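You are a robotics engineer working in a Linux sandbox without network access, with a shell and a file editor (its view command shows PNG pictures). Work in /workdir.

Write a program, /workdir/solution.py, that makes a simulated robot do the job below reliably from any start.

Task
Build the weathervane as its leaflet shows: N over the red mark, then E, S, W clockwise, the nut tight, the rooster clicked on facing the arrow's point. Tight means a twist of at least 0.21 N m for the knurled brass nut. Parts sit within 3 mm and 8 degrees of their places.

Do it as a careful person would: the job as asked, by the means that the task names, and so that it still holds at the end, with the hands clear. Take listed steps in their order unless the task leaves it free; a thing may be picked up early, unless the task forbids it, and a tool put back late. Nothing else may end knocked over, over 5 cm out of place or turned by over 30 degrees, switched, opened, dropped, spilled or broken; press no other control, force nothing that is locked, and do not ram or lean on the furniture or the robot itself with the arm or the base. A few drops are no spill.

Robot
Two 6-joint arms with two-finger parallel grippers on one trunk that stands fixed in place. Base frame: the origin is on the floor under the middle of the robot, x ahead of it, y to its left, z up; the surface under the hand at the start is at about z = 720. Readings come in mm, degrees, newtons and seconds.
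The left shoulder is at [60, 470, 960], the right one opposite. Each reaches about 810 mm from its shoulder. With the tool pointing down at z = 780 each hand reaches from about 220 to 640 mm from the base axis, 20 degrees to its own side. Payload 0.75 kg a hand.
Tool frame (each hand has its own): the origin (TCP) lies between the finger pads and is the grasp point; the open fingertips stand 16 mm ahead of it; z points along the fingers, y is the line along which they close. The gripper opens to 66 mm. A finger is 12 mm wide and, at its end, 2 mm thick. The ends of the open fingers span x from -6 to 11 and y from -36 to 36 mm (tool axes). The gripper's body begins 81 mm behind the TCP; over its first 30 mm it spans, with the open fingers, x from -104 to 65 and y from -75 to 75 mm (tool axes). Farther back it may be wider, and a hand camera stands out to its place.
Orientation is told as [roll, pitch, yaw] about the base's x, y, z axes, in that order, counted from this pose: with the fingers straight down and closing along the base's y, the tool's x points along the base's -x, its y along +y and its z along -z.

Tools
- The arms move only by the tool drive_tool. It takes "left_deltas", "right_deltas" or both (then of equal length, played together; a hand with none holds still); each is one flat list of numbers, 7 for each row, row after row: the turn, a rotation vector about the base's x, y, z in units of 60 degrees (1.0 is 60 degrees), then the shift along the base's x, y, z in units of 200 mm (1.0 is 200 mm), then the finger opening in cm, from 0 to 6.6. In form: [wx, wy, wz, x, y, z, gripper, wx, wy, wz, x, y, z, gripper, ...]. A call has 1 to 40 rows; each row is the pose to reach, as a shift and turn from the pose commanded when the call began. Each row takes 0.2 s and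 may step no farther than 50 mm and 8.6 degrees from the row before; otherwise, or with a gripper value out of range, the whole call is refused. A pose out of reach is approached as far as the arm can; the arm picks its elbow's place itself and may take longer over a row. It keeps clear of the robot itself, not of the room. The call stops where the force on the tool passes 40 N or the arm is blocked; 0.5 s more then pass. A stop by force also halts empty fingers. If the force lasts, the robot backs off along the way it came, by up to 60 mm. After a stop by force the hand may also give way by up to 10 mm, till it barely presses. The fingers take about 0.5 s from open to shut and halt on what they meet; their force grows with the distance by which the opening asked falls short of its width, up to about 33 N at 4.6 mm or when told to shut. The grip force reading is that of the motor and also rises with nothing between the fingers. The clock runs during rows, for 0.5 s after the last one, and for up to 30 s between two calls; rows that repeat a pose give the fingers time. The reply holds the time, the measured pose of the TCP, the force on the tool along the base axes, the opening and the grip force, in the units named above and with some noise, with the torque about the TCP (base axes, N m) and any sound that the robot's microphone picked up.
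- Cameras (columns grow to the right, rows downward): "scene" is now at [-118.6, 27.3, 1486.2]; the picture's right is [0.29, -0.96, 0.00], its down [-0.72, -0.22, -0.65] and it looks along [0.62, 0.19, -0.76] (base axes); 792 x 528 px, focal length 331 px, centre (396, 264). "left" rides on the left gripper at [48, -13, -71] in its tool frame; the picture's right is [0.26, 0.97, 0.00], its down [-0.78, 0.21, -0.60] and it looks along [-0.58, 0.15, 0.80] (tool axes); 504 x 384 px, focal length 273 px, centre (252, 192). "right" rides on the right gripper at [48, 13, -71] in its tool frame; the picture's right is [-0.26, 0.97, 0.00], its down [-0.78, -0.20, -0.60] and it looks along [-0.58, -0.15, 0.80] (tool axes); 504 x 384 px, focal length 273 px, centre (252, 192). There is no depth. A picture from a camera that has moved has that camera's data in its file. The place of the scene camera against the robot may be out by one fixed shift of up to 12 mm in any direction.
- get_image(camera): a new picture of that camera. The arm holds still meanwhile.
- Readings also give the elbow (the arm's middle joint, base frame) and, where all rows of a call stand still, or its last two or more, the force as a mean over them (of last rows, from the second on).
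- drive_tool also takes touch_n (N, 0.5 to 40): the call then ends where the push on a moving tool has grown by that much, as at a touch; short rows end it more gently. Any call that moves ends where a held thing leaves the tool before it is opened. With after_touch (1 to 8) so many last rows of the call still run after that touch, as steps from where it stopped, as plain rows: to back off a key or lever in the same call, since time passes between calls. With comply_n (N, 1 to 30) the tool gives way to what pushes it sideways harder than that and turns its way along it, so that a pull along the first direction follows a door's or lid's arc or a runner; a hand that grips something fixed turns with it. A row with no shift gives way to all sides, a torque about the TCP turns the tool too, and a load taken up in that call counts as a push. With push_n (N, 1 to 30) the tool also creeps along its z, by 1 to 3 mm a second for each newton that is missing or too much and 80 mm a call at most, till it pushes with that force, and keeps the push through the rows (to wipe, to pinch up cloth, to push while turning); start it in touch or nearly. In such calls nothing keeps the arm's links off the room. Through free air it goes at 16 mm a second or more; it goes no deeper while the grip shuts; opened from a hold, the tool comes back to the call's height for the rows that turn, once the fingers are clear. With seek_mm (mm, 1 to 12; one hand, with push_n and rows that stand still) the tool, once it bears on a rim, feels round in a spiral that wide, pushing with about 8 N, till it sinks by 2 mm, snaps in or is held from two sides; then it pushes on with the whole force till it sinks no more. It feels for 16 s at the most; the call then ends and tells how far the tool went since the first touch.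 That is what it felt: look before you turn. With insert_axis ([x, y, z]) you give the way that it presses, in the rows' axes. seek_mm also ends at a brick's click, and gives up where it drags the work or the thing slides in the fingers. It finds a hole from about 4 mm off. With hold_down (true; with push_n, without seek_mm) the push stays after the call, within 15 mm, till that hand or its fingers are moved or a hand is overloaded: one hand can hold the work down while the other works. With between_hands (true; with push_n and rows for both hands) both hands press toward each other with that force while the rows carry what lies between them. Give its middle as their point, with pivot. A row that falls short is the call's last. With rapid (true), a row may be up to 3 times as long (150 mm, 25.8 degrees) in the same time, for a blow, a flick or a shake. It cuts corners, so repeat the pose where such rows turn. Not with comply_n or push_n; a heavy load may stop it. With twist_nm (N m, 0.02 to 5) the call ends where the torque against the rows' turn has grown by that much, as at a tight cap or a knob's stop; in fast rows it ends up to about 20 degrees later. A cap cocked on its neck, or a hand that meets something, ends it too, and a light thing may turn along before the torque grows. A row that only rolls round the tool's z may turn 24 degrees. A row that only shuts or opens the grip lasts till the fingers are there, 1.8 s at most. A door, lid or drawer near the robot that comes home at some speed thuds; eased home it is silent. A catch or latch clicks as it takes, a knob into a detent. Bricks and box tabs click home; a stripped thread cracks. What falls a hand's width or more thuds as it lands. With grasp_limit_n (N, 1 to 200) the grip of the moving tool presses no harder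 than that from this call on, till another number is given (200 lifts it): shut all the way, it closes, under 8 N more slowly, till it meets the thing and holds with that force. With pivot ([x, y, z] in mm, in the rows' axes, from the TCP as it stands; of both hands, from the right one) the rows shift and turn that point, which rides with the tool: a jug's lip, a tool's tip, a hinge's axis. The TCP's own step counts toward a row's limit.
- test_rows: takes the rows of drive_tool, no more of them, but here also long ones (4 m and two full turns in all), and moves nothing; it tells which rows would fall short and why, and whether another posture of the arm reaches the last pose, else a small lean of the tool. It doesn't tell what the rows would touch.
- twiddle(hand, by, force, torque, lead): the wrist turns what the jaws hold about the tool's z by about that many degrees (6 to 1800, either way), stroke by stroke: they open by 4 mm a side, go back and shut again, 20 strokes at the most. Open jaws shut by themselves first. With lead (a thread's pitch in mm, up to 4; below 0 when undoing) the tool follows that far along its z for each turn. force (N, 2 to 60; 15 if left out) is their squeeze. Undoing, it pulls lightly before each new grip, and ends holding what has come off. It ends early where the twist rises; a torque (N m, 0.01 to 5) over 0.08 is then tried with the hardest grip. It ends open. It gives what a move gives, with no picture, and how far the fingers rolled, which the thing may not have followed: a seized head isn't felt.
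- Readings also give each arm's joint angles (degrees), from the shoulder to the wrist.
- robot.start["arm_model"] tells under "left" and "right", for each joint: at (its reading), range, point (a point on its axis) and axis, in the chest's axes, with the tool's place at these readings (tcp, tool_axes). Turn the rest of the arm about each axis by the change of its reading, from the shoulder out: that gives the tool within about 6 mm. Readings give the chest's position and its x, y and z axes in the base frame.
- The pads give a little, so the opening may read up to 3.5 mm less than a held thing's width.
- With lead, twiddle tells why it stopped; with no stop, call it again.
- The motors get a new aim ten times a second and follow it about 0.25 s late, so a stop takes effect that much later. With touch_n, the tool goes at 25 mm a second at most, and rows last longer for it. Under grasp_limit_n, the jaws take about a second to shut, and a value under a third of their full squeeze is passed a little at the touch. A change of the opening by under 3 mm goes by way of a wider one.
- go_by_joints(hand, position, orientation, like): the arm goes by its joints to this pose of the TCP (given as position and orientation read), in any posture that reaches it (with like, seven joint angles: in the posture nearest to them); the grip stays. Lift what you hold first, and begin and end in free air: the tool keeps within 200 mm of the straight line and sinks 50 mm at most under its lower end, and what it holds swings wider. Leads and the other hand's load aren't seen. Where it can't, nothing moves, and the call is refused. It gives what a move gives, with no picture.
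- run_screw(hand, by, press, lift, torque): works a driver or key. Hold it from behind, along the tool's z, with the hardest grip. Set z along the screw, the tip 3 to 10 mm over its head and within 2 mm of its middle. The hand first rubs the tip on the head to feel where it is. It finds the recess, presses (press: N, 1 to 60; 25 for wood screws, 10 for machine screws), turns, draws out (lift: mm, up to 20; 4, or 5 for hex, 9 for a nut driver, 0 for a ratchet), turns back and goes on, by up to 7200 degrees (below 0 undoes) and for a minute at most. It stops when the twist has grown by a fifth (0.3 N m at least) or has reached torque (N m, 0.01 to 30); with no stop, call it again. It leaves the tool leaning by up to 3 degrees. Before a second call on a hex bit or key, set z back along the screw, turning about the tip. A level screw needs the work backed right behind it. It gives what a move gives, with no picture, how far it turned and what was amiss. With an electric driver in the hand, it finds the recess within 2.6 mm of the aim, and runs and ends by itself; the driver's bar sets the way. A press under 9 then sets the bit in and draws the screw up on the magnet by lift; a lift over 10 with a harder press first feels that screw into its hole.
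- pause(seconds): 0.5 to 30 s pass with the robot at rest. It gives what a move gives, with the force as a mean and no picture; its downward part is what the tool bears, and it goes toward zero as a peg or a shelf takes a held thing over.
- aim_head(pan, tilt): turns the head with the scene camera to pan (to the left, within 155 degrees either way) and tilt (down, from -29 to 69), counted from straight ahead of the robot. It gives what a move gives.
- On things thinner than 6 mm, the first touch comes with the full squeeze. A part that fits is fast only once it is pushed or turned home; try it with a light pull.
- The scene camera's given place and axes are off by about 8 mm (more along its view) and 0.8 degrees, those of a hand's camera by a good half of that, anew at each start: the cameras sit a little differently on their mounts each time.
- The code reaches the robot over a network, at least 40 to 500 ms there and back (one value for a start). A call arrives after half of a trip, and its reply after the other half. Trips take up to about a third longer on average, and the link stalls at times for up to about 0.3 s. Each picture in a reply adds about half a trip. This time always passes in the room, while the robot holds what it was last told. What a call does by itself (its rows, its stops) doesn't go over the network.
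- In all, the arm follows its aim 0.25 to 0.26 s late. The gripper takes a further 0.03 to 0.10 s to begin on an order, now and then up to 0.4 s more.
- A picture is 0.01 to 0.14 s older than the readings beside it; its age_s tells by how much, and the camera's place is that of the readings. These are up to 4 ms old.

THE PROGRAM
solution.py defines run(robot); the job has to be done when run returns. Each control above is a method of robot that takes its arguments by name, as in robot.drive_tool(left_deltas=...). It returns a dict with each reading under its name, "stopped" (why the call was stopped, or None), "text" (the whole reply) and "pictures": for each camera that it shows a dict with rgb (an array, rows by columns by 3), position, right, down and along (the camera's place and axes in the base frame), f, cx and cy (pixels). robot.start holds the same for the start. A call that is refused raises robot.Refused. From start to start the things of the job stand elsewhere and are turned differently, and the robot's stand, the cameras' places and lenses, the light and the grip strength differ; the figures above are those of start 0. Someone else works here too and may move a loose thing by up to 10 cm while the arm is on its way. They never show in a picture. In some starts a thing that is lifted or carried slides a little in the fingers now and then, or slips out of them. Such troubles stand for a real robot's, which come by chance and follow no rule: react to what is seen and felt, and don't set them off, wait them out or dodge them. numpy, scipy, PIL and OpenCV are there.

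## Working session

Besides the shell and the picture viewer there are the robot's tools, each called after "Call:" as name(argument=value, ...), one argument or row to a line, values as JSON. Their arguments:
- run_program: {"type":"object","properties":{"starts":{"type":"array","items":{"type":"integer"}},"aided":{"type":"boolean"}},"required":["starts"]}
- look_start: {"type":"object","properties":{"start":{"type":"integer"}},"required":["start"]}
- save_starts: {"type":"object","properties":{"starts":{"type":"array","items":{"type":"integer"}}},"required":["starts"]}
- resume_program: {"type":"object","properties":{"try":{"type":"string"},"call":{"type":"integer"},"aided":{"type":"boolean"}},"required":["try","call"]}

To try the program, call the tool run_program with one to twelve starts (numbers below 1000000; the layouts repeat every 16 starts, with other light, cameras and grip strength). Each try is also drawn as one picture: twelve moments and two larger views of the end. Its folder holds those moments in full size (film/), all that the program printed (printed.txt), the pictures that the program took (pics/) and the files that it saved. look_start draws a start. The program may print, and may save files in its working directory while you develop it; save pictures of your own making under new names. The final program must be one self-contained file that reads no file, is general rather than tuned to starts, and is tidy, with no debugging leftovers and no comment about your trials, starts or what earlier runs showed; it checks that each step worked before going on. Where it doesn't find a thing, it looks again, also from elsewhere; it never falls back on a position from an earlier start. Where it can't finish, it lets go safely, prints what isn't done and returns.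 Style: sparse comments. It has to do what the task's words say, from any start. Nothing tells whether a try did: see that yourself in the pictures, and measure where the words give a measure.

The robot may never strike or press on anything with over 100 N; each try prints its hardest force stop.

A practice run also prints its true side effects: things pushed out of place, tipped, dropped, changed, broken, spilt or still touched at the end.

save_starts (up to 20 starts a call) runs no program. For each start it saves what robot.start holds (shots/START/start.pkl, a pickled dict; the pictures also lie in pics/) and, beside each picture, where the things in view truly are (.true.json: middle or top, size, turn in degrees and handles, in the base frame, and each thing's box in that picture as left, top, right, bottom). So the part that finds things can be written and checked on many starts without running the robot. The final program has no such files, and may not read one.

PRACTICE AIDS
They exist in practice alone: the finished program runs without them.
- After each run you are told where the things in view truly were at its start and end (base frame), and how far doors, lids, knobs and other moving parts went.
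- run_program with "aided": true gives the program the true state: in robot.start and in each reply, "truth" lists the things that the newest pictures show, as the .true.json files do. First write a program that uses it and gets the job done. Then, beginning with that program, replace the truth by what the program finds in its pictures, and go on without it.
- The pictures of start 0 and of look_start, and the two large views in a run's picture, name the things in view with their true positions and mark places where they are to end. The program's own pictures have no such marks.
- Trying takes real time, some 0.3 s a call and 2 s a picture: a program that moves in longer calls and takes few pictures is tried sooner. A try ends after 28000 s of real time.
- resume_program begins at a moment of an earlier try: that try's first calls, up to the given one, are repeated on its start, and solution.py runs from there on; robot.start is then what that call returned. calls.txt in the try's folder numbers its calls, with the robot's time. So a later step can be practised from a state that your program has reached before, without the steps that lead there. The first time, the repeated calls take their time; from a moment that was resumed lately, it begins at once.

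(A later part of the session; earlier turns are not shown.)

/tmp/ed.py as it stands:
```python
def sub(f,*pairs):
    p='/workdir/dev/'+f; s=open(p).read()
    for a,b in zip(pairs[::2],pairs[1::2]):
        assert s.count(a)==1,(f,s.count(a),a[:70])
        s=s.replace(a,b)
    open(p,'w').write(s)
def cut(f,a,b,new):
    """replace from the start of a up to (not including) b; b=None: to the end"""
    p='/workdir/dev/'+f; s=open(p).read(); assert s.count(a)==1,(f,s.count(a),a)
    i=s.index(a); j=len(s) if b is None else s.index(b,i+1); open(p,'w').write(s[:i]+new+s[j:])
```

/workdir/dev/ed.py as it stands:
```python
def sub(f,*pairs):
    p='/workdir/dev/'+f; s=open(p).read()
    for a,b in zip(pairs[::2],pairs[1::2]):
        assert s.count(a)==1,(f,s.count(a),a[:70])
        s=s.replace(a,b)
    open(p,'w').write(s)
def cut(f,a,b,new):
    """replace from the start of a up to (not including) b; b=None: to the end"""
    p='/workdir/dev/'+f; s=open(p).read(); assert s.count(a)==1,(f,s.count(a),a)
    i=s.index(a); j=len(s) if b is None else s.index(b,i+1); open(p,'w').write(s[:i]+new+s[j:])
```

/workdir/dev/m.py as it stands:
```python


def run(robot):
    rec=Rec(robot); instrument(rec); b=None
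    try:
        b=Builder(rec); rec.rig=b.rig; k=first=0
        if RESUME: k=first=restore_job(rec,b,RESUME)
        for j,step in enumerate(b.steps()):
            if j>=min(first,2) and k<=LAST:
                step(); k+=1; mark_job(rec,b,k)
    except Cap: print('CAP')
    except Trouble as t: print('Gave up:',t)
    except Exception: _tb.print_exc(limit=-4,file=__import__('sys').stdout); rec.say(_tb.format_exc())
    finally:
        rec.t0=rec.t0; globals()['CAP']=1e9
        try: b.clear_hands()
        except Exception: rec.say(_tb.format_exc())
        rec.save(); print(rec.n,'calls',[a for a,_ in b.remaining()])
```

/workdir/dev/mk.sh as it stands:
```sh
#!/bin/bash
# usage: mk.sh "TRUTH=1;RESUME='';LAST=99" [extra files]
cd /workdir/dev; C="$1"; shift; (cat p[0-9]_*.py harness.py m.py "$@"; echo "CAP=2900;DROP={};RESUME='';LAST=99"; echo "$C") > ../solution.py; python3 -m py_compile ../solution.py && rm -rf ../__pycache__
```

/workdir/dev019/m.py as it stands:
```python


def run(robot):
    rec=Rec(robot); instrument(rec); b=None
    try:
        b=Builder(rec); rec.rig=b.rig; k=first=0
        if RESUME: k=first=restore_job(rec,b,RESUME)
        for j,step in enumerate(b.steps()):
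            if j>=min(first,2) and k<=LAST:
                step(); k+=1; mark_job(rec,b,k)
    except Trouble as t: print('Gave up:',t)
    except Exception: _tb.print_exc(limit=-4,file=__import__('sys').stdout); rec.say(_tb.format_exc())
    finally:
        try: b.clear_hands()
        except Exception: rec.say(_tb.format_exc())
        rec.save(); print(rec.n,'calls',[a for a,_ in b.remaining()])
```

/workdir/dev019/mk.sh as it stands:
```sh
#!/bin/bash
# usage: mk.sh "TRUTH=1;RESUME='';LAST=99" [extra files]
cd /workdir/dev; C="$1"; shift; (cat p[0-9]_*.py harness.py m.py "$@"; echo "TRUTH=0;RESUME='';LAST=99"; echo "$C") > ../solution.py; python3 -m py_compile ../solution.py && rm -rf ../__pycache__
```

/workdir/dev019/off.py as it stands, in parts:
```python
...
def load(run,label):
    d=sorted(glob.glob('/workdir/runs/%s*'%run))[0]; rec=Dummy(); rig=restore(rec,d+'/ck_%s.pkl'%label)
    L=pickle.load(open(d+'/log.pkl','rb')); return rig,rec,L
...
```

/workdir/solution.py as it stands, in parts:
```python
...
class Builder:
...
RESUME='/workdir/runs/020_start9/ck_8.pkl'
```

Call:
resume_program(
  try="020_start9",
  call=264,
  aided=true,
)

```text
start 9: the program crashed; ended at 632 s after 0 calls; force stops 0; side effects: none; picture: runs/021_start9/film.png
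truly, at the start (base frame, mm): weathervane base middle [540.0, 160.0, 831.0], turned -90.0 degrees; louvred cupola middle [585.0, 283.0, 755.0], turned -179.0 degrees; copper roof middle [555.0, 380.0, 746.0], turned -90.0 degrees; large copper ball middle [331.0, -99.0, 743.0], turned 130.0 degrees; compass cross middle [420.0, 330.0, 737.0], turned -90.0 degrees; small copper ball middle [306.0, 131.0, 730.0], turned -35.0 degrees; north letter middle [373.0, 30.0, 754.0], turned -90.0 degrees; east letter middle [435.0, -40.0, 754.0], turned -90.0 degrees; south letter middle [373.0, -40.0, 754.0], turned -90.0 degrees; west letter middle [435.0, 30.0, 754.0], turned -90.0 degrees; vane arrow middle [575.0, 0.0, 746.0], turned -90.0 degrees; knurled brass nut middle [379.0, 197.0, 736.0], turned -131.0 degrees; painted rooster middle [510.0, 1.0, 777.0], turned -90.0 degrees; grey parts board middle [470.0, 160.0, 730.0], turned -90.0 degrees
truly, at the end (base frame, mm): weathervane base middle [489.0, 200.0, 831.0], turned -118.0 degrees; louvred cupola middle [490.0, 200.0, 775.0], turned 152.0 degrees; copper roof middle [489.0, 200.0, 818.0], turned 62.0 degrees; large copper ball middle [488.0, 200.0, 849.0], turned 25.0 degrees; compass cross middle [489.0, 200.0, 871.0], turned 152.0 degrees; small copper ball middle [489.0, 200.0, 889.0], turned -150.0 degrees; north letter middle [373.0, 30.0, 754.0], turned -90.0 degrees; east letter middle [435.0, -40.0, 754.0], turned -90.0 degrees; south letter middle [373.0, -40.0, 754.0], turned -90.0 degrees; west letter middle [435.0, 30.0, 754.0], turned -90.0 degrees; vane arrow middle [471.0, -62.0, 746.0], turned -91.0 degrees; knurled brass nut middle [489.0, 200.0, 912.0], turned -155.0 degrees; painted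 rooster middle [510.0, 1.0, 777.0], turned -90.0 degrees; grey parts board middle [470.0, 160.0, 730.0], turned -90.0 degrees; single flag base middle [690.0, 275.0, 741.0], turned -90.0 degrees; table tool drawer middle [492.0, 280.0, 608.0], slid to 0.0 (shut 0.0, open 300.0)
truly, parts that move: table tool drawer slides from 0 (shut) to 300 (open) mm: 0 at the start, 0 to 0 on the way, 0 at the end
Traceback (most recent call last):
  File "solution.py", line 2630, in run
    b=Builder(rec); rec.rig=b.rig; k=first=0
  File "solution.py", line 2054, in __init__
    self.rig = Rig(robot)
               ~~~^^^^^^^
  File "solution.py", line 1000, in __init__
    self.arms = [Arm(self, side) for side in SIDES]
                 ~~~^^^^^^^^^^^^
  File "solution.py", line 717, in __init__
    self.mount = inv(self.reading(start)) @ camera_pose(start["pictures"][side])
                                                        ~~~~~~~~~~~~~~~~~^^^^^^
KeyError: 'right'
Traceback (most recent call last):
  File "solution.py", line 2642, in run
    rec.save(); print(rec.n,'calls',[a for a,_ in b.remaining()])
                                                  ^^^^^^^^^^^
AttributeError: 'NoneType' object has no attribute 'remaining'
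```

```bash
cd /workdir/dev; python3 - <<'EOF'
from ed import *
sub('m.py','''        b=Builder(rec); rec.rig''','''        if RESUME: rec.start=_pickle.load(open(RESUME,'rb'))['start']
        b=Builder(rec); rec.rig''')
EOF
./mk.sh "RESUME='/workdir/runs/020_start9/ck_8.pkl'"; cat /tmp/t1.out; wc -l ../solution.py
```

```text
12 117s ["[-20 -80]/0:33['small ball'] 28s", "[-20  20]/-45:60['arrow'] 61s"] 
     site [-20. -80.] turn 0 d=[468, 615] RELAY small ball ('L15 w27 x0(-0.2)', array([-225.,   50.])) drag L45 w8 x0(3.7) | cup L50 w56(2.5) roo L50 w22(3.3) lar L25 w36(0.0) cro L35 w24(0.8) sma L15 w27(-0.2) nut R20 w28(-0.2) N L10 w5(2.3) E R25 w24(3.2) S L30 w5(2.3) W L10 w5(0.6) arr L25 w18(-0.2) roo L20 w6(-0.3)
15 75s ["[-20 -80]/0:32['nut'] 28s", "[-20 -20]/15:28['nut', 'rooster'] 27s"] 
     site [-20. -20.] turn 15 d=[461, 672] RELAY nut ('L0 w28 x0(-0.2)', array([-125.,   25.])) RELAY rooster ('L30 w6 x0(0.1)', array([200.,  25.])) drag L50 w8 x0(2.2) | cup L45 w56(1.9) roo L35 w22(2.3) lar L25 w36(0.0) cro L35 w24(0.8) sma R40 w27(1.2) nut L25 w28(0.4) N L15 w5(-0.5) E L30 w5(0.2) S L30 w5(1.0) W L10 w5(-0.5) arr L20 w18(0.0) roo L30 w6(3.4)
6 69s ["[-20  80]/0:24['nut', 'rooster'] 28s", "[ 0 40]/-30:18['nut', 'arrow'] 25s"] 
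     site [-0. 40.] turn -30 d=[523, 721] RELAY nut ('L45 w28 x0(1.2)', array([-225.,   25.])) RELAY arrow ('R25 w5 x25(2.8)', array([225., 100.])) drag L55 w8 x0(3.4) | cup L50 w56 x-12(1.1) roo L35 w22(0.2) lar L25 w36(0.5) cro L0 w24(-0.4) sma L35 w27(0.6) nut L0 w28(-0.6) N L0 w5(-0.6) E L20 w5(-0.3) S L10 w5(-0.5) W L0 w5(-0.6) arr R50 w18(1.1) roo R55 w6(1.7)
2 39s ["[-20 -20]/15:26['rooster'] 10s", '[-80 -80]/15:2012 12s'] 
     site [-20. -20.] turn 15 d=[472, 664] RELAY rooster ('L30 w6 x0(1.3)', array([200.,  25.])) drag L50 w8 x0(2.1) | cup L45 w56(1.8) roo L35 w22(2.1) lar R35 w36(0.2) cro L35 w24(0.8) sma L5 w27(-0.3) nut L0 w28(-0.2) N R15 w5(-0.5) E L30 w5(1.9) S L35 w5(6.6) W L10 w5(0.1) arr L25 w18(-0.2) roo L30 w6(4.7)
2645 ../solution.py
```

Call:
resume_program(
  try="020_start9",
  call=264,
  aided=true,
)

```text
start 9: the program ran to its end; ended at 1277 s after 290 calls; force stops 0; side effects: none; picture: runs/022_start9/film.png
truly, at the start (base frame, mm): weathervane base middle [540.0, 160.0, 831.0], turned -90.0 degrees; louvred cupola middle [585.0, 283.0, 755.0], turned -179.0 degrees; copper roof middle [555.0, 380.0, 746.0], turned -90.0 degrees; large copper ball middle [331.0, -99.0, 743.0], turned 130.0 degrees; compass cross middle [420.0, 330.0, 737.0], turned -90.0 degrees; small copper ball middle [306.0, 131.0, 730.0], turned -35.0 degrees; north letter middle [373.0, 30.0, 754.0], turned -90.0 degrees; east letter middle [435.0, -40.0, 754.0], turned -90.0 degrees; south letter middle [373.0, -40.0, 754.0], turned -90.0 degrees; west letter middle [435.0, 30.0, 754.0], turned -90.0 degrees; vane arrow middle [575.0, 0.0, 746.0], turned -90.0 degrees; knurled brass nut middle [379.0, 197.0, 736.0], turned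 -131.0 degrees; painted rooster middle [510.0, 1.0, 777.0], turned -90.0 degrees; grey parts board middle [470.0, 160.0, 730.0], turned -90.0 degrees
truly, at the end (base frame, mm): weathervane base middle [490.0, 200.0, 831.0], turned -119.0 degrees; louvred cupola middle [490.0, 200.0, 775.0], turned 152.0 degrees; copper roof middle [490.0, 199.0, 818.0], turned 61.0 degrees; large copper ball middle [489.0, 199.0, 849.0], turned 24.0 degrees; compass cross middle [490.0, 200.0, 871.0], turned 151.0 degrees; small copper ball middle [490.0, 200.0, 889.0], turned -150.0 degrees; north letter middle [432.0, 231.0, 892.0], turned -28.0 degrees; east letter middle [522.0, 257.0, 892.0], turned -118.0 degrees; south letter middle [548.0, 168.0, 892.0], turned -29.0 degrees; west letter middle [458.0, 141.0, 892.0], turned -119.0 degrees; vane arrow middle [490.0, 200.0, 934.0], turned -118.0 degrees; knurled brass nut middle [490.0, 200.0, 906.0], turned 177.0 degrees; painted rooster middle [493.0, 205.0, 988.0], turned -119.0 degrees
truly, parts that move: table tool drawer slides from 0 (shut) to 300 (open) mm: 0 at the start, 0 to 0 on the way, 0 at the end
554 calls []
```

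```bash
cd /workdir; cut -c1-230 runs/022_start9/trace.txt
```

```text
[268 648s 17r]   see (0.0 0.0 175.2 y0.0 l0.0) L.van:67 L.bas:71 L.nut:82 L.rod:61 (0.5 -2.0 172.0 y3.3 l5.7) T(0 0 176 y-37 l0)
[272 658s 29r]   see (-0.0 0.0 175.2 y0.0 l0.0) R.van:56 L.van:66 R.bas:65 R.nut:63 R.rod:70 L.bas:72 L.nut:77 L.rod:59 (-0.1 -2.1 172.3 y6.6 l4.2) T(0 0 176 y-37 l0)
[276 676s 61r]  stroke 280 0.00 [-32.   32.2  69.2  -0.3  78.1 139.6] 26.7 [-0.04, 0.3, 0.09] False T(0 0 175 y45 l0) base true [489.0, 200.0, 831.0] yaw -118.0 tilt 0 z [729.0, 934.0]
[282 688s 76r]   see (-0.0 0.0 174.5 y0.0 l0.0) R.van:60 L.van:66 R.bas:71 R.nut:70 R.rod:84 L.bas:71 L.nut:75 L.rod:55 (-0.2 -2.0 172.2 y1.9 l3.9) T(0 0 175 y45 l0)
[286 704s 102r]  stroke 280 0.00 [-31.9  31.9  69.7  -0.6  77.6 140. ] 27.0 [0.01, 0.37, 0.08] False T(0 0 174 y125 l0) base true [489.0, 200.0, 831.0] yaw -118.0 tilt 0 z [729.0, 934.0]
[292 715s 117r]   see (0.0 0.0 173.7 y0.0 l0.0) R.van:57 L.van:67 R.bas:71 R.nut:60 R.rod:78 L.bas:72 L.nut:67 L.rod:67 (-0.0 0.2 174.6 y3.1 l0.4) T(0 0 174 y124 l0)
[296 731s 145r]  stroke 280 0.00 [-31.9  32.   70.   -0.5  77.2 139.8] 25.2 [-0.38, -0.14, 0.1] False T(0 0 173 y-162 l0) base true [489.0, 200.0, 831.0] yaw -118.0 tilt 0 z [729.0, 934.0]
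[302 743s 161r]   see (-0.0 0.0 172.9 y0.0 l0.0) R.van:59 L.van:67 R.bas:67 R.nut:65 R.rod:- L.bas:71 L.nut:75 L.rod:60 (0.1 -2.0 170.8 y-0.2 l5.2) T(0 0 173 y-162 l0)
[309 765s 195r]  stroke 273 0.00 [-32.   32.6  69.2  -0.3  78.  133.1] 25.0 [-0.12, 0.09, 0.1] False T(0 0 173 y-70 l0) base true [489.0, 200.0, 831.0] yaw -118.0 tilt 0 z [729.0, 934.0]
[315 777s 213r]   see (0.0 0.0 172.1 y0.0 l0.0) R.van:59 L.van:66 R.bas:67 R.nut:66 R.rod:- L.bas:71 L.nut:75 L.rod:61 (0.1 -1.8 170.2 y-1.6 l4.5) T(0 0 173 y-70 l0)
[321 794s 246r]  stroke 280 0.00 [-31.9  32.8  69.2  -0.7  77.9 139.7] 24.9 [-0.36, -0.49, 0.03] False T(0 0 172 y13 l0) base true [490.0, 200.0, 831.0] yaw -118.0 tilt 0 z [729.0, 934.0]
[327 807s 263r]   see (-0.0 0.0 171.4 y0.0 l0.0) R.van:59 L.van:64 R.bas:66 R.nut:70 R.rod:- L.bas:71 L.nut:67 L.rod:71 (0.0 0.2 171.8 y8.9 l0.3) T(0 0 172 y13 l0)
[330 820s 289r]  stroke 273 0.00 [-32.   32.6  69.2  -0.4  77.9 133.3] 25.0 [0.2, 0.28, 0.07] False T(0 -1 171 y109 l0) base true [490.0, 200.0, 832.0] yaw -118.0 tilt 0 z [729.0, 934.0]
[336 833s 306r]   see (-0.0 0.0 170.6 y0.0 l0.0) R.van:59 L.van:66 R.bas:68 R.nut:72 R.rod:- L.bas:72 L.nut:70 L.rod:71 (0.0 0.3 171.1 y-3.7 l0.4) T(0 0 171 y110 l0)
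[340 850s 341r]  stroke 280 0.00 [-31.8  32.2  70.1  -0.8  77.  139.6] 25.0 [-0.23, -0.05, 0.08] False T(0 0 170 y-167 l0) base true [489.0, 200.0, 831.0] yaw -118.0 tilt 0 z [729.0, 934.0]
[346 862s 356r]   see (-0.0 0.0 170.0 y0.0 l0.0) R.van:59 L.van:65 R.bas:63 R.nut:67 R.rod:- L.bas:71 L.nut:73 L.rod:68 (-0.1 0.3 170.4 y3.1 l0.2) T(0 0 170 y-167 l0)
[349 879s 391r] !! drive_tool ['stopped in row 38 (left hand): the torque grew by the amount asked; the commanded pose is now the measured one']
[351 881s 395r]    wring 122.4 121.4 [0.33, 0.35, 0.28]
[352 882s 398r]    wring 124.9 124.0 [0.31, 0.32, 0.28]
[353 884s 401r]    wring 127.4 126.1 [-0.23, 0.08, 0.34]
[354 885s 404r]    wring 129.9 128.7 [0.32, 0.35, 0.32]
[355 886s 406r]    wring 132.4 131.0 [-0.26, 0.06, 0.41]
[355 886s 406r]  stroke 271 0.36 [-31.9  32.   70.6  -0.4  76.2 131. ] 25.2 [-0.26, 0.06, 0.41] False T(0 0 170 y-64 l0) base true [489.0, 200.0, 831.0] yaw -118.0 tilt 0 z [729.0, 934.0]
[360 890s 414r]   see (-0.0 0.0 170.0 y0.0 l0.0) R.van:57 L.van:62 R.bas:61 R.nut:61 R.rod:65 L.bas:60 L.nut:72 L.rod:61 (0.1 -0.0 169.7 y2.4 l4.6) T(0 0 170 y-65 l0)
[360 890s 414r] == step 9 cpu 17
[366 908s 429r] took N L0 w5 x0(-0.6) open 3.4 L.N:65 L.E:- L.S:- L.W:64 L.arr:- L.roo:- err [-0.1 -0.6 -0.6]
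[368 910s 433r]  lifted L.N:66 in hand [ 1.2  0.8 -0.9  0.4 -0.6  1.2] 3.4
[370 915s 440r]   see (0.7 -66.7 35.8 y90.0 l0.1) L.van:73 L.cro:74 L.N:67 (0.3 -66.7 35.2 y89.0 l0.5) T(68 2 36 y178 l1)
[373 922s 452r]   see (-0.5 -67.8 35.7 y89.0 l0.6) R.van:62 L.van:73 R.cro:51 R.N:64 L.cro:77 L.N:68 (0.0 -68.7 37.0 y88.2 l0.7) T(69 2 37 y179 l1)
[376 925s 458r]   see (-0.7 -66.2 25.5 y90.0 l0.2) R.van:63 L.van:74 R.cro:51 R.N:65 L.cro:79 L.N:68 (-0.5 -66.4 25.4 y89.8 l0.1) T(67 1 25 y-180 l1)
[383 937s 476r]  thread True [ 1.   0.4 -0.5 -0.2 -0.3  0.1] [4.8, -4.1, 18.5] T(66 1 4 y-179 l0)
[388 941s 484r]   see (-0.0 -66.1 4.0 y90.0 l0.0) R.van:61 L.van:67 R.cro:50 R.N:76 L.cro:59 L.N:63 (-0.4 -65.7 4.6 y90.5 l0.4) T(66 1 4 y-179 l0)
[388 941s 484r] mounted N [0.6 0.6 0.7] T(-1 -65 138 y90 l0)
[388 941s 484r] == step 10 cpu 25
[398 965s 504r] took W L0 w5 x0(-0.6) open 4.0 L.W:62 L.E:- L.S:- L.arr:- L.roo:- err [ 1.7 -1.   4.2]
[400 967s 508r]  lifted L.W:56 in hand [ 1.8 -0.8  4.8 -1.5  0.5  1.2] 4.0
[402 971s 516r]   see (66.6 0.9 36.8 y-0.1 l0.3) L.van:- L.cro:65 L.W:65 (66.1 0.9 37.1 y-0.1 l1.0) T(-0 66 37 y89 l2)
[405 978s 527r]   see (65.1 0.3 38.0 y-0.0 l1.0) R.van:69 L.van:- R.cro:55 R.W:65 L.cro:67 L.W:64 (64.7 -0.2 39.3 y-0.4 l1.3) T(0 65 38 y89 l2)
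[409 982s 535r]   see (66.1 0.2 25.9 y0.1 l0.2) R.van:67 L.van:- R.cro:53 R.W:63 L.cro:66 L.W:63 (66.1 -0.2 25.5 y-0.0 l0.2) T(-0 66 25 y90 l0)
[414 990s 549r]  thread True [0.1 1.3 0.6 0.6 0.  0.2] [8.0, -5.3, 19.0] T(-1 67 4 y90 l0)
[419 994s 558r]   see (66.1 0.0 4.0 y-0.0 l0.0) R.van:68 L.van:- R.cro:55 R.W:61 L.cro:63 L.W:64 (66.6 0.3 3.6 y-0.0 l0.3) T(1 67 4 y89 l0)
[419 994s 558r] mounted W [ 0.6 -0.4  0.3] T(67 -1 138 y-1 l0)
[419 994s 558r] == step 11 cpu 30
[427 1013s 576r] took S L10 w5 x0(-0.5) open 4.3 L.S:61 L.E:69 L.arr:- L.roo:- err [ 0.6 -0.2 -0.1]
[429 1015s 581r]  lifted L.S:61 in hand [ 1.2  0.2  0.2  0.2 -0.4  0.4] 4.3
[431 1020s 590r]   see (-0.5 64.0 34.8 y89.8 l0.4) L.van:- L.cro:68 L.S:62 (-0.5 64.3 34.9 y89.9 l0.3) T(-64 0 35 y179 l1)
[434 1028s 601r]   see (-1.4 63.8 33.2 y89.9 l0.6) R.van:62 L.van:- R.cro:53 R.S:70 L.cro:70 L.S:63 (-1.3 63.4 33.8 y89.9 l0.4) T(-63 -1 33 y179 l1)
[437 1031s 607r]   see (-0.0 66.1 26.6 y90.2 l0.2) R.van:61 L.van:- R.cro:53 R.S:67 L.cro:69 L.S:64 (-0.1 65.9 26.4 y90.0 l0.2) T(-65 1 26 y179 l1)
[444 1043s 622r]  thread True [ 1.4  0.  -0.7  0.2 -0.3 -0. ] [8.9, -5.9, 17.6] T(-67 1 4 y-180 l0)
[449 1046s 632r]   see (-0.0 66.1 4.0 y90.0 l0.0) R.van:59 L.van:- R.cro:55 R.S:74 L.cro:69 L.S:59 (0.3 66.5 4.4 y89.0 l0.5) T(-66 -0 4 y-180 l0)
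[449 1046s 632r] mounted S [0.5 0.4 1.1] T(1 66 138 y89 l0)
[449 1046s 632r] == step 12 cpu 37
[457 1067s 655r] took E L20 w5 x0(-0.3) open 3.5 L.E:60 L.arr:- L.roo:- err [-1.8  0.   1. ]
[459 1069s 661r]  lifted L.E:67 in hand [-2.1  0.3  0.8  0.6  0.9 -0.4] 3.5
[461 1075s 671r]   see (-65.9 -2.9 33.9 y-0.2 l0.4) L.van:61 L.cro:60 L.E:64 (-66.4 -3.8 33.4 y-0.3 l1.3) T(5 -66 33 y91 l0)
[464 1082s 684r]   see (-67.0 -4.3 32.2 y-0.2 l1.4) R.van:58 L.van:62 R.cro:57 R.E:68 L.cro:61 L.E:63 (-67.4 -4.6 33.6 y-0.7 l0.4) T(5 -66 32 y91 l0)
[468 1086s 693r]   see (-65.8 -0.5 25.4 y0.0 l0.3) R.van:59 L.van:63 R.cro:55 R.E:65 L.cro:63 L.E:64 (-66.0 -0.6 25.3 y-0.2 l0.2) T(1 -65 24 y91 l0)
[474 1096s 712r]  thread True [-0.7  1.5  1.2  0.6 -0.4  0.2] [12.1, -1.0, 16.6] T(-0 -65 4 y92 l1)
[479 1100s 724r]   see (-66.1 -0.0 4.0 y0.0 l0.0) R.van:59 L.van:62 R.cro:58 R.E:62 L.cro:60 L.E:57 (-66.8 0.3 4.8 y0.4 l0.5) T(-0 -65 4 y91 l0)
[479 1100s 724r] mounted E [0.8 0.8 0.6] T(-65 0 138 y1 l0)
[479 1100s 724r] == step 13 cpu 44
[485 1121s 745r] took arrow L35 w6 x0(5.0) open 5.0 L.arr:71 L.roo:- err [-0.2 -0.6  0.1]
[487 1123s 749r]  lifted L.arr:81 in hand [ 0.7  0.3 -0.4  0.1  0.2  0. ] 5.0
[490 1138s 767r]   see (-0.5 -1.8 220.0 y-0.0 l0.7) L.van:- L.bas:60 L.arr:81 L.rod:- (-0.3 -2.8 219.4 y-0.2 l1.6) T(-1 -3 219 y0 l2)
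[493 1146s 779r]   see (-0.2 -3.3 217.8 y-0.2 l1.8) R.van:61 L.van:71 R.bas:72 R.arr:78 R.rod:61 L.bas:60 L.arr:78 L.rod:- (-1.4 -3.6 219.0 y-0.4 l1.8) T(-2 -3 217 y0 l2)
[499 1153s 790r]   see (0.4 -0.3 215.7 y0.1 l0.7) R.van:61 L.van:- R.bas:72 R.arr:79 R.rod:69 L.bas:58 L.arr:73 L.rod:- (0.3 -0.8 215.6 y0.1 l0.4) T(0 0 214 y1 l0)
[502 1160s 798r]  thread True [ 0.5  1.3  1.1  0.3 -0.  -0.1] [1.2, 0.9, 12.3] T(0 0 188 y1 l2)
[507 1164s 807r]   see (0.0 0.0 188.0 y-0.0 l0.0) R.van:61 L.van:66 R.bas:74 R.arr:78 R.rod:- L.bas:51 L.arr:69 L.rod:- (-0.1 -0.3 188.9 y0.0 l1.5) T(0 0 188 y1 l2)
[507 1164s 807r] mounted arrow [0.3 0.9 1.6] T(0 0 188 y1 l2)
[507 1164s 807r] == step 14 cpu 53
[519 1197s 832r] took rooster L30 w6 x0(6.6) open 5.7 L.roo:67 err [-0.8  0.3 -1.6]
[521 1199s 837r]  lifted L.roo:68 in hand [-0.   0.3  0.1  0.1  0.4  0.4] 5.7
[523 1205s 845r]   see (-1.0 -0.3 50.5 y-0.1 l0.3) L.van:- L.arr:67 L.roo:64 (-0.5 -1.6 50.7 y0.1 l0.3) T(0 1 51 y-1 l2)
[526 1213s 856r]   see (-1.2 -1.8 49.8 y0.2 l0.5) R.van:64 L.van:- R.arr:77 R.roo:74 L.arr:61 L.roo:65 (-1.6 -2.3 50.3 y-0.0 l0.4) T(0 1 50 y-1 l2)
[531 1218s 865r]   see (-0.3 -0.6 42.7 y0.1 l0.3) R.van:65 L.van:- R.arr:77 R.roo:77 L.arr:62 L.roo:65 (-0.3 -1.2 42.7 y0.1 l0.3) T(1 2 43 y0 l2)
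[538 1230s 878r] !! drive_tool ['heard: snap']
[538 1230s 878r]  thread True [-0.2  0.2  0.8  0.9  0.1 -0.1] [14.0, -5.1, 4.6] T(1 0 24 y-1 l1)
[543 1234s 886r]   see (-0.2 -0.6 23.0 y0.0 l0.0) R.van:64 L.van:- R.arr:80 R.roo:75 L.arr:50 L.roo:62 (-0.6 -0.6 23.1 y-0.1 l0.6) T(1 0 24 y-1 l1)
[543 1234s 886r] mounted rooster [0.3 0.1 0.6] T(1 0 211 y0 l1)
[543 1234s 886r] == step 15 cpu 60
[553 1265s 921r]  reloc 4 L.van:- R.van:66 R.van:59 L.van:60 L.van:56 R.van:60 L.bas:79 L.bas:- R.bas:76 R.bas:- L.boa:61 L.boa:75 R.boa:73 R.boa:88 err [-0. -1.  0.] yaw -1 lean 0/0
[553 1265s 924r] review [('cupola', array([0.3, 0.4, 0.3]), 'T(0 0 20 y-89 l0)'), ('roof', array([0.7, 0.3, 0.9]), 'T(1 0 72 y180 l0)'), ('large ball', array([ 0.1, -0.3,  0.5]), 'T(1 -0 106 y143 l0)'), ('cross', array([ 0.5, -0.5
[553 1265s 924r] == step 16 cpu 69
[553 1265s 924r] TROUBLE None R.S:62 R.S:63 L.W:43 L.W:64 R.W:67 R.W:63 L.arr:62 L.arr:82 R.arr:75 R.arr:77 L.roo:64 L.roo:- R.roo:64 R.roo:- roo:63/2067 arr:69/1983 N:63/1273 E:47/633 S:51/962 W:57/1377 [None, None]
```

View /workdir/runs/022_start9/film.png

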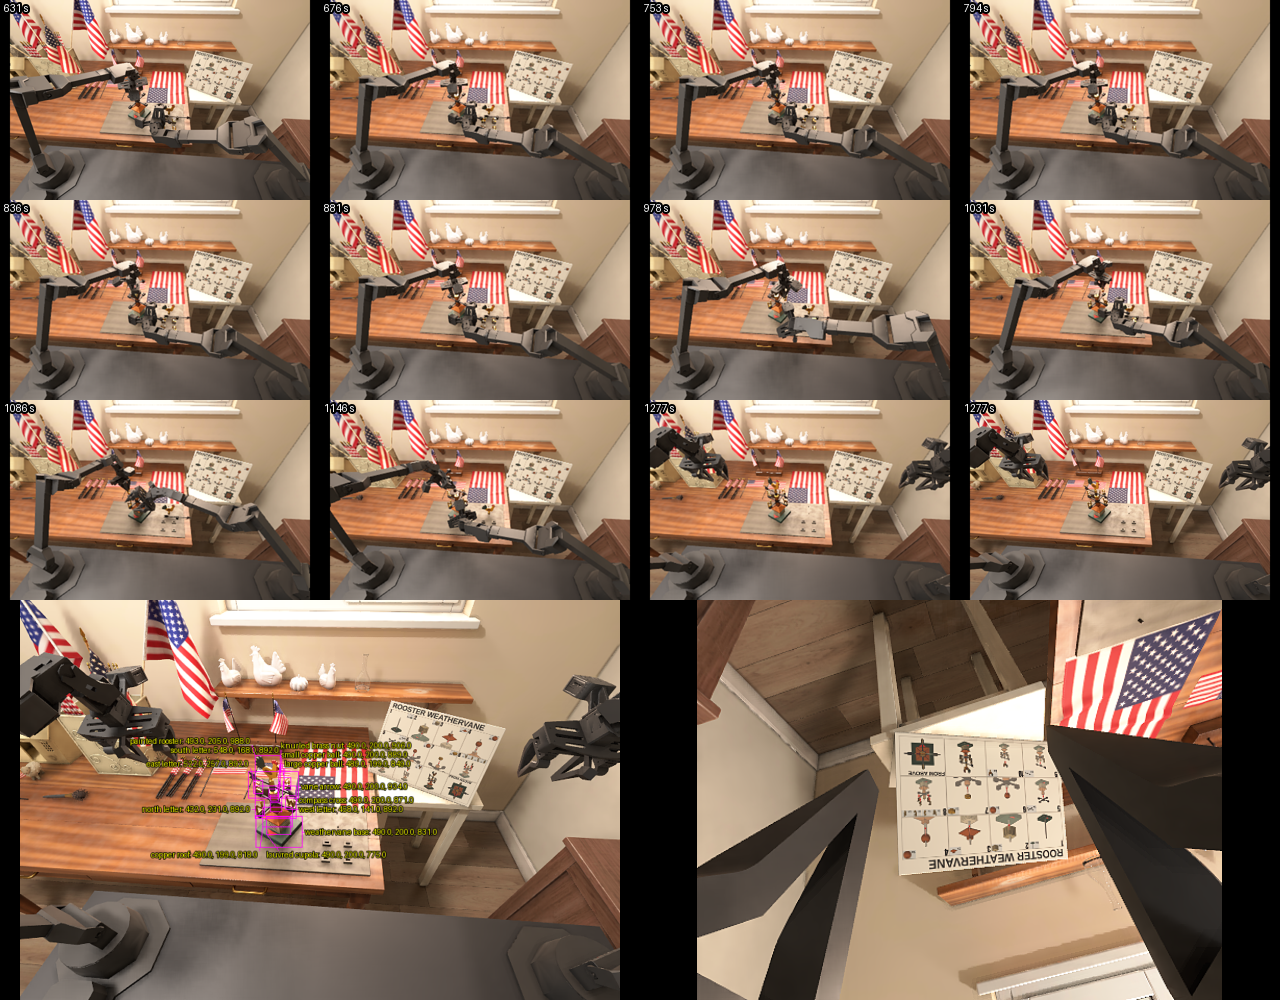

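```bash
cd /workdir/dev; ./mk.sh "RESUME='';LAST=99"; rm -rf ../dev020; mkdir ../dev020; cp p[0-9]_*.py ../dev020/; df -h /workdir | tail -1
```

```text
/dev/vda        252G  4.9G   77G   6% /
```

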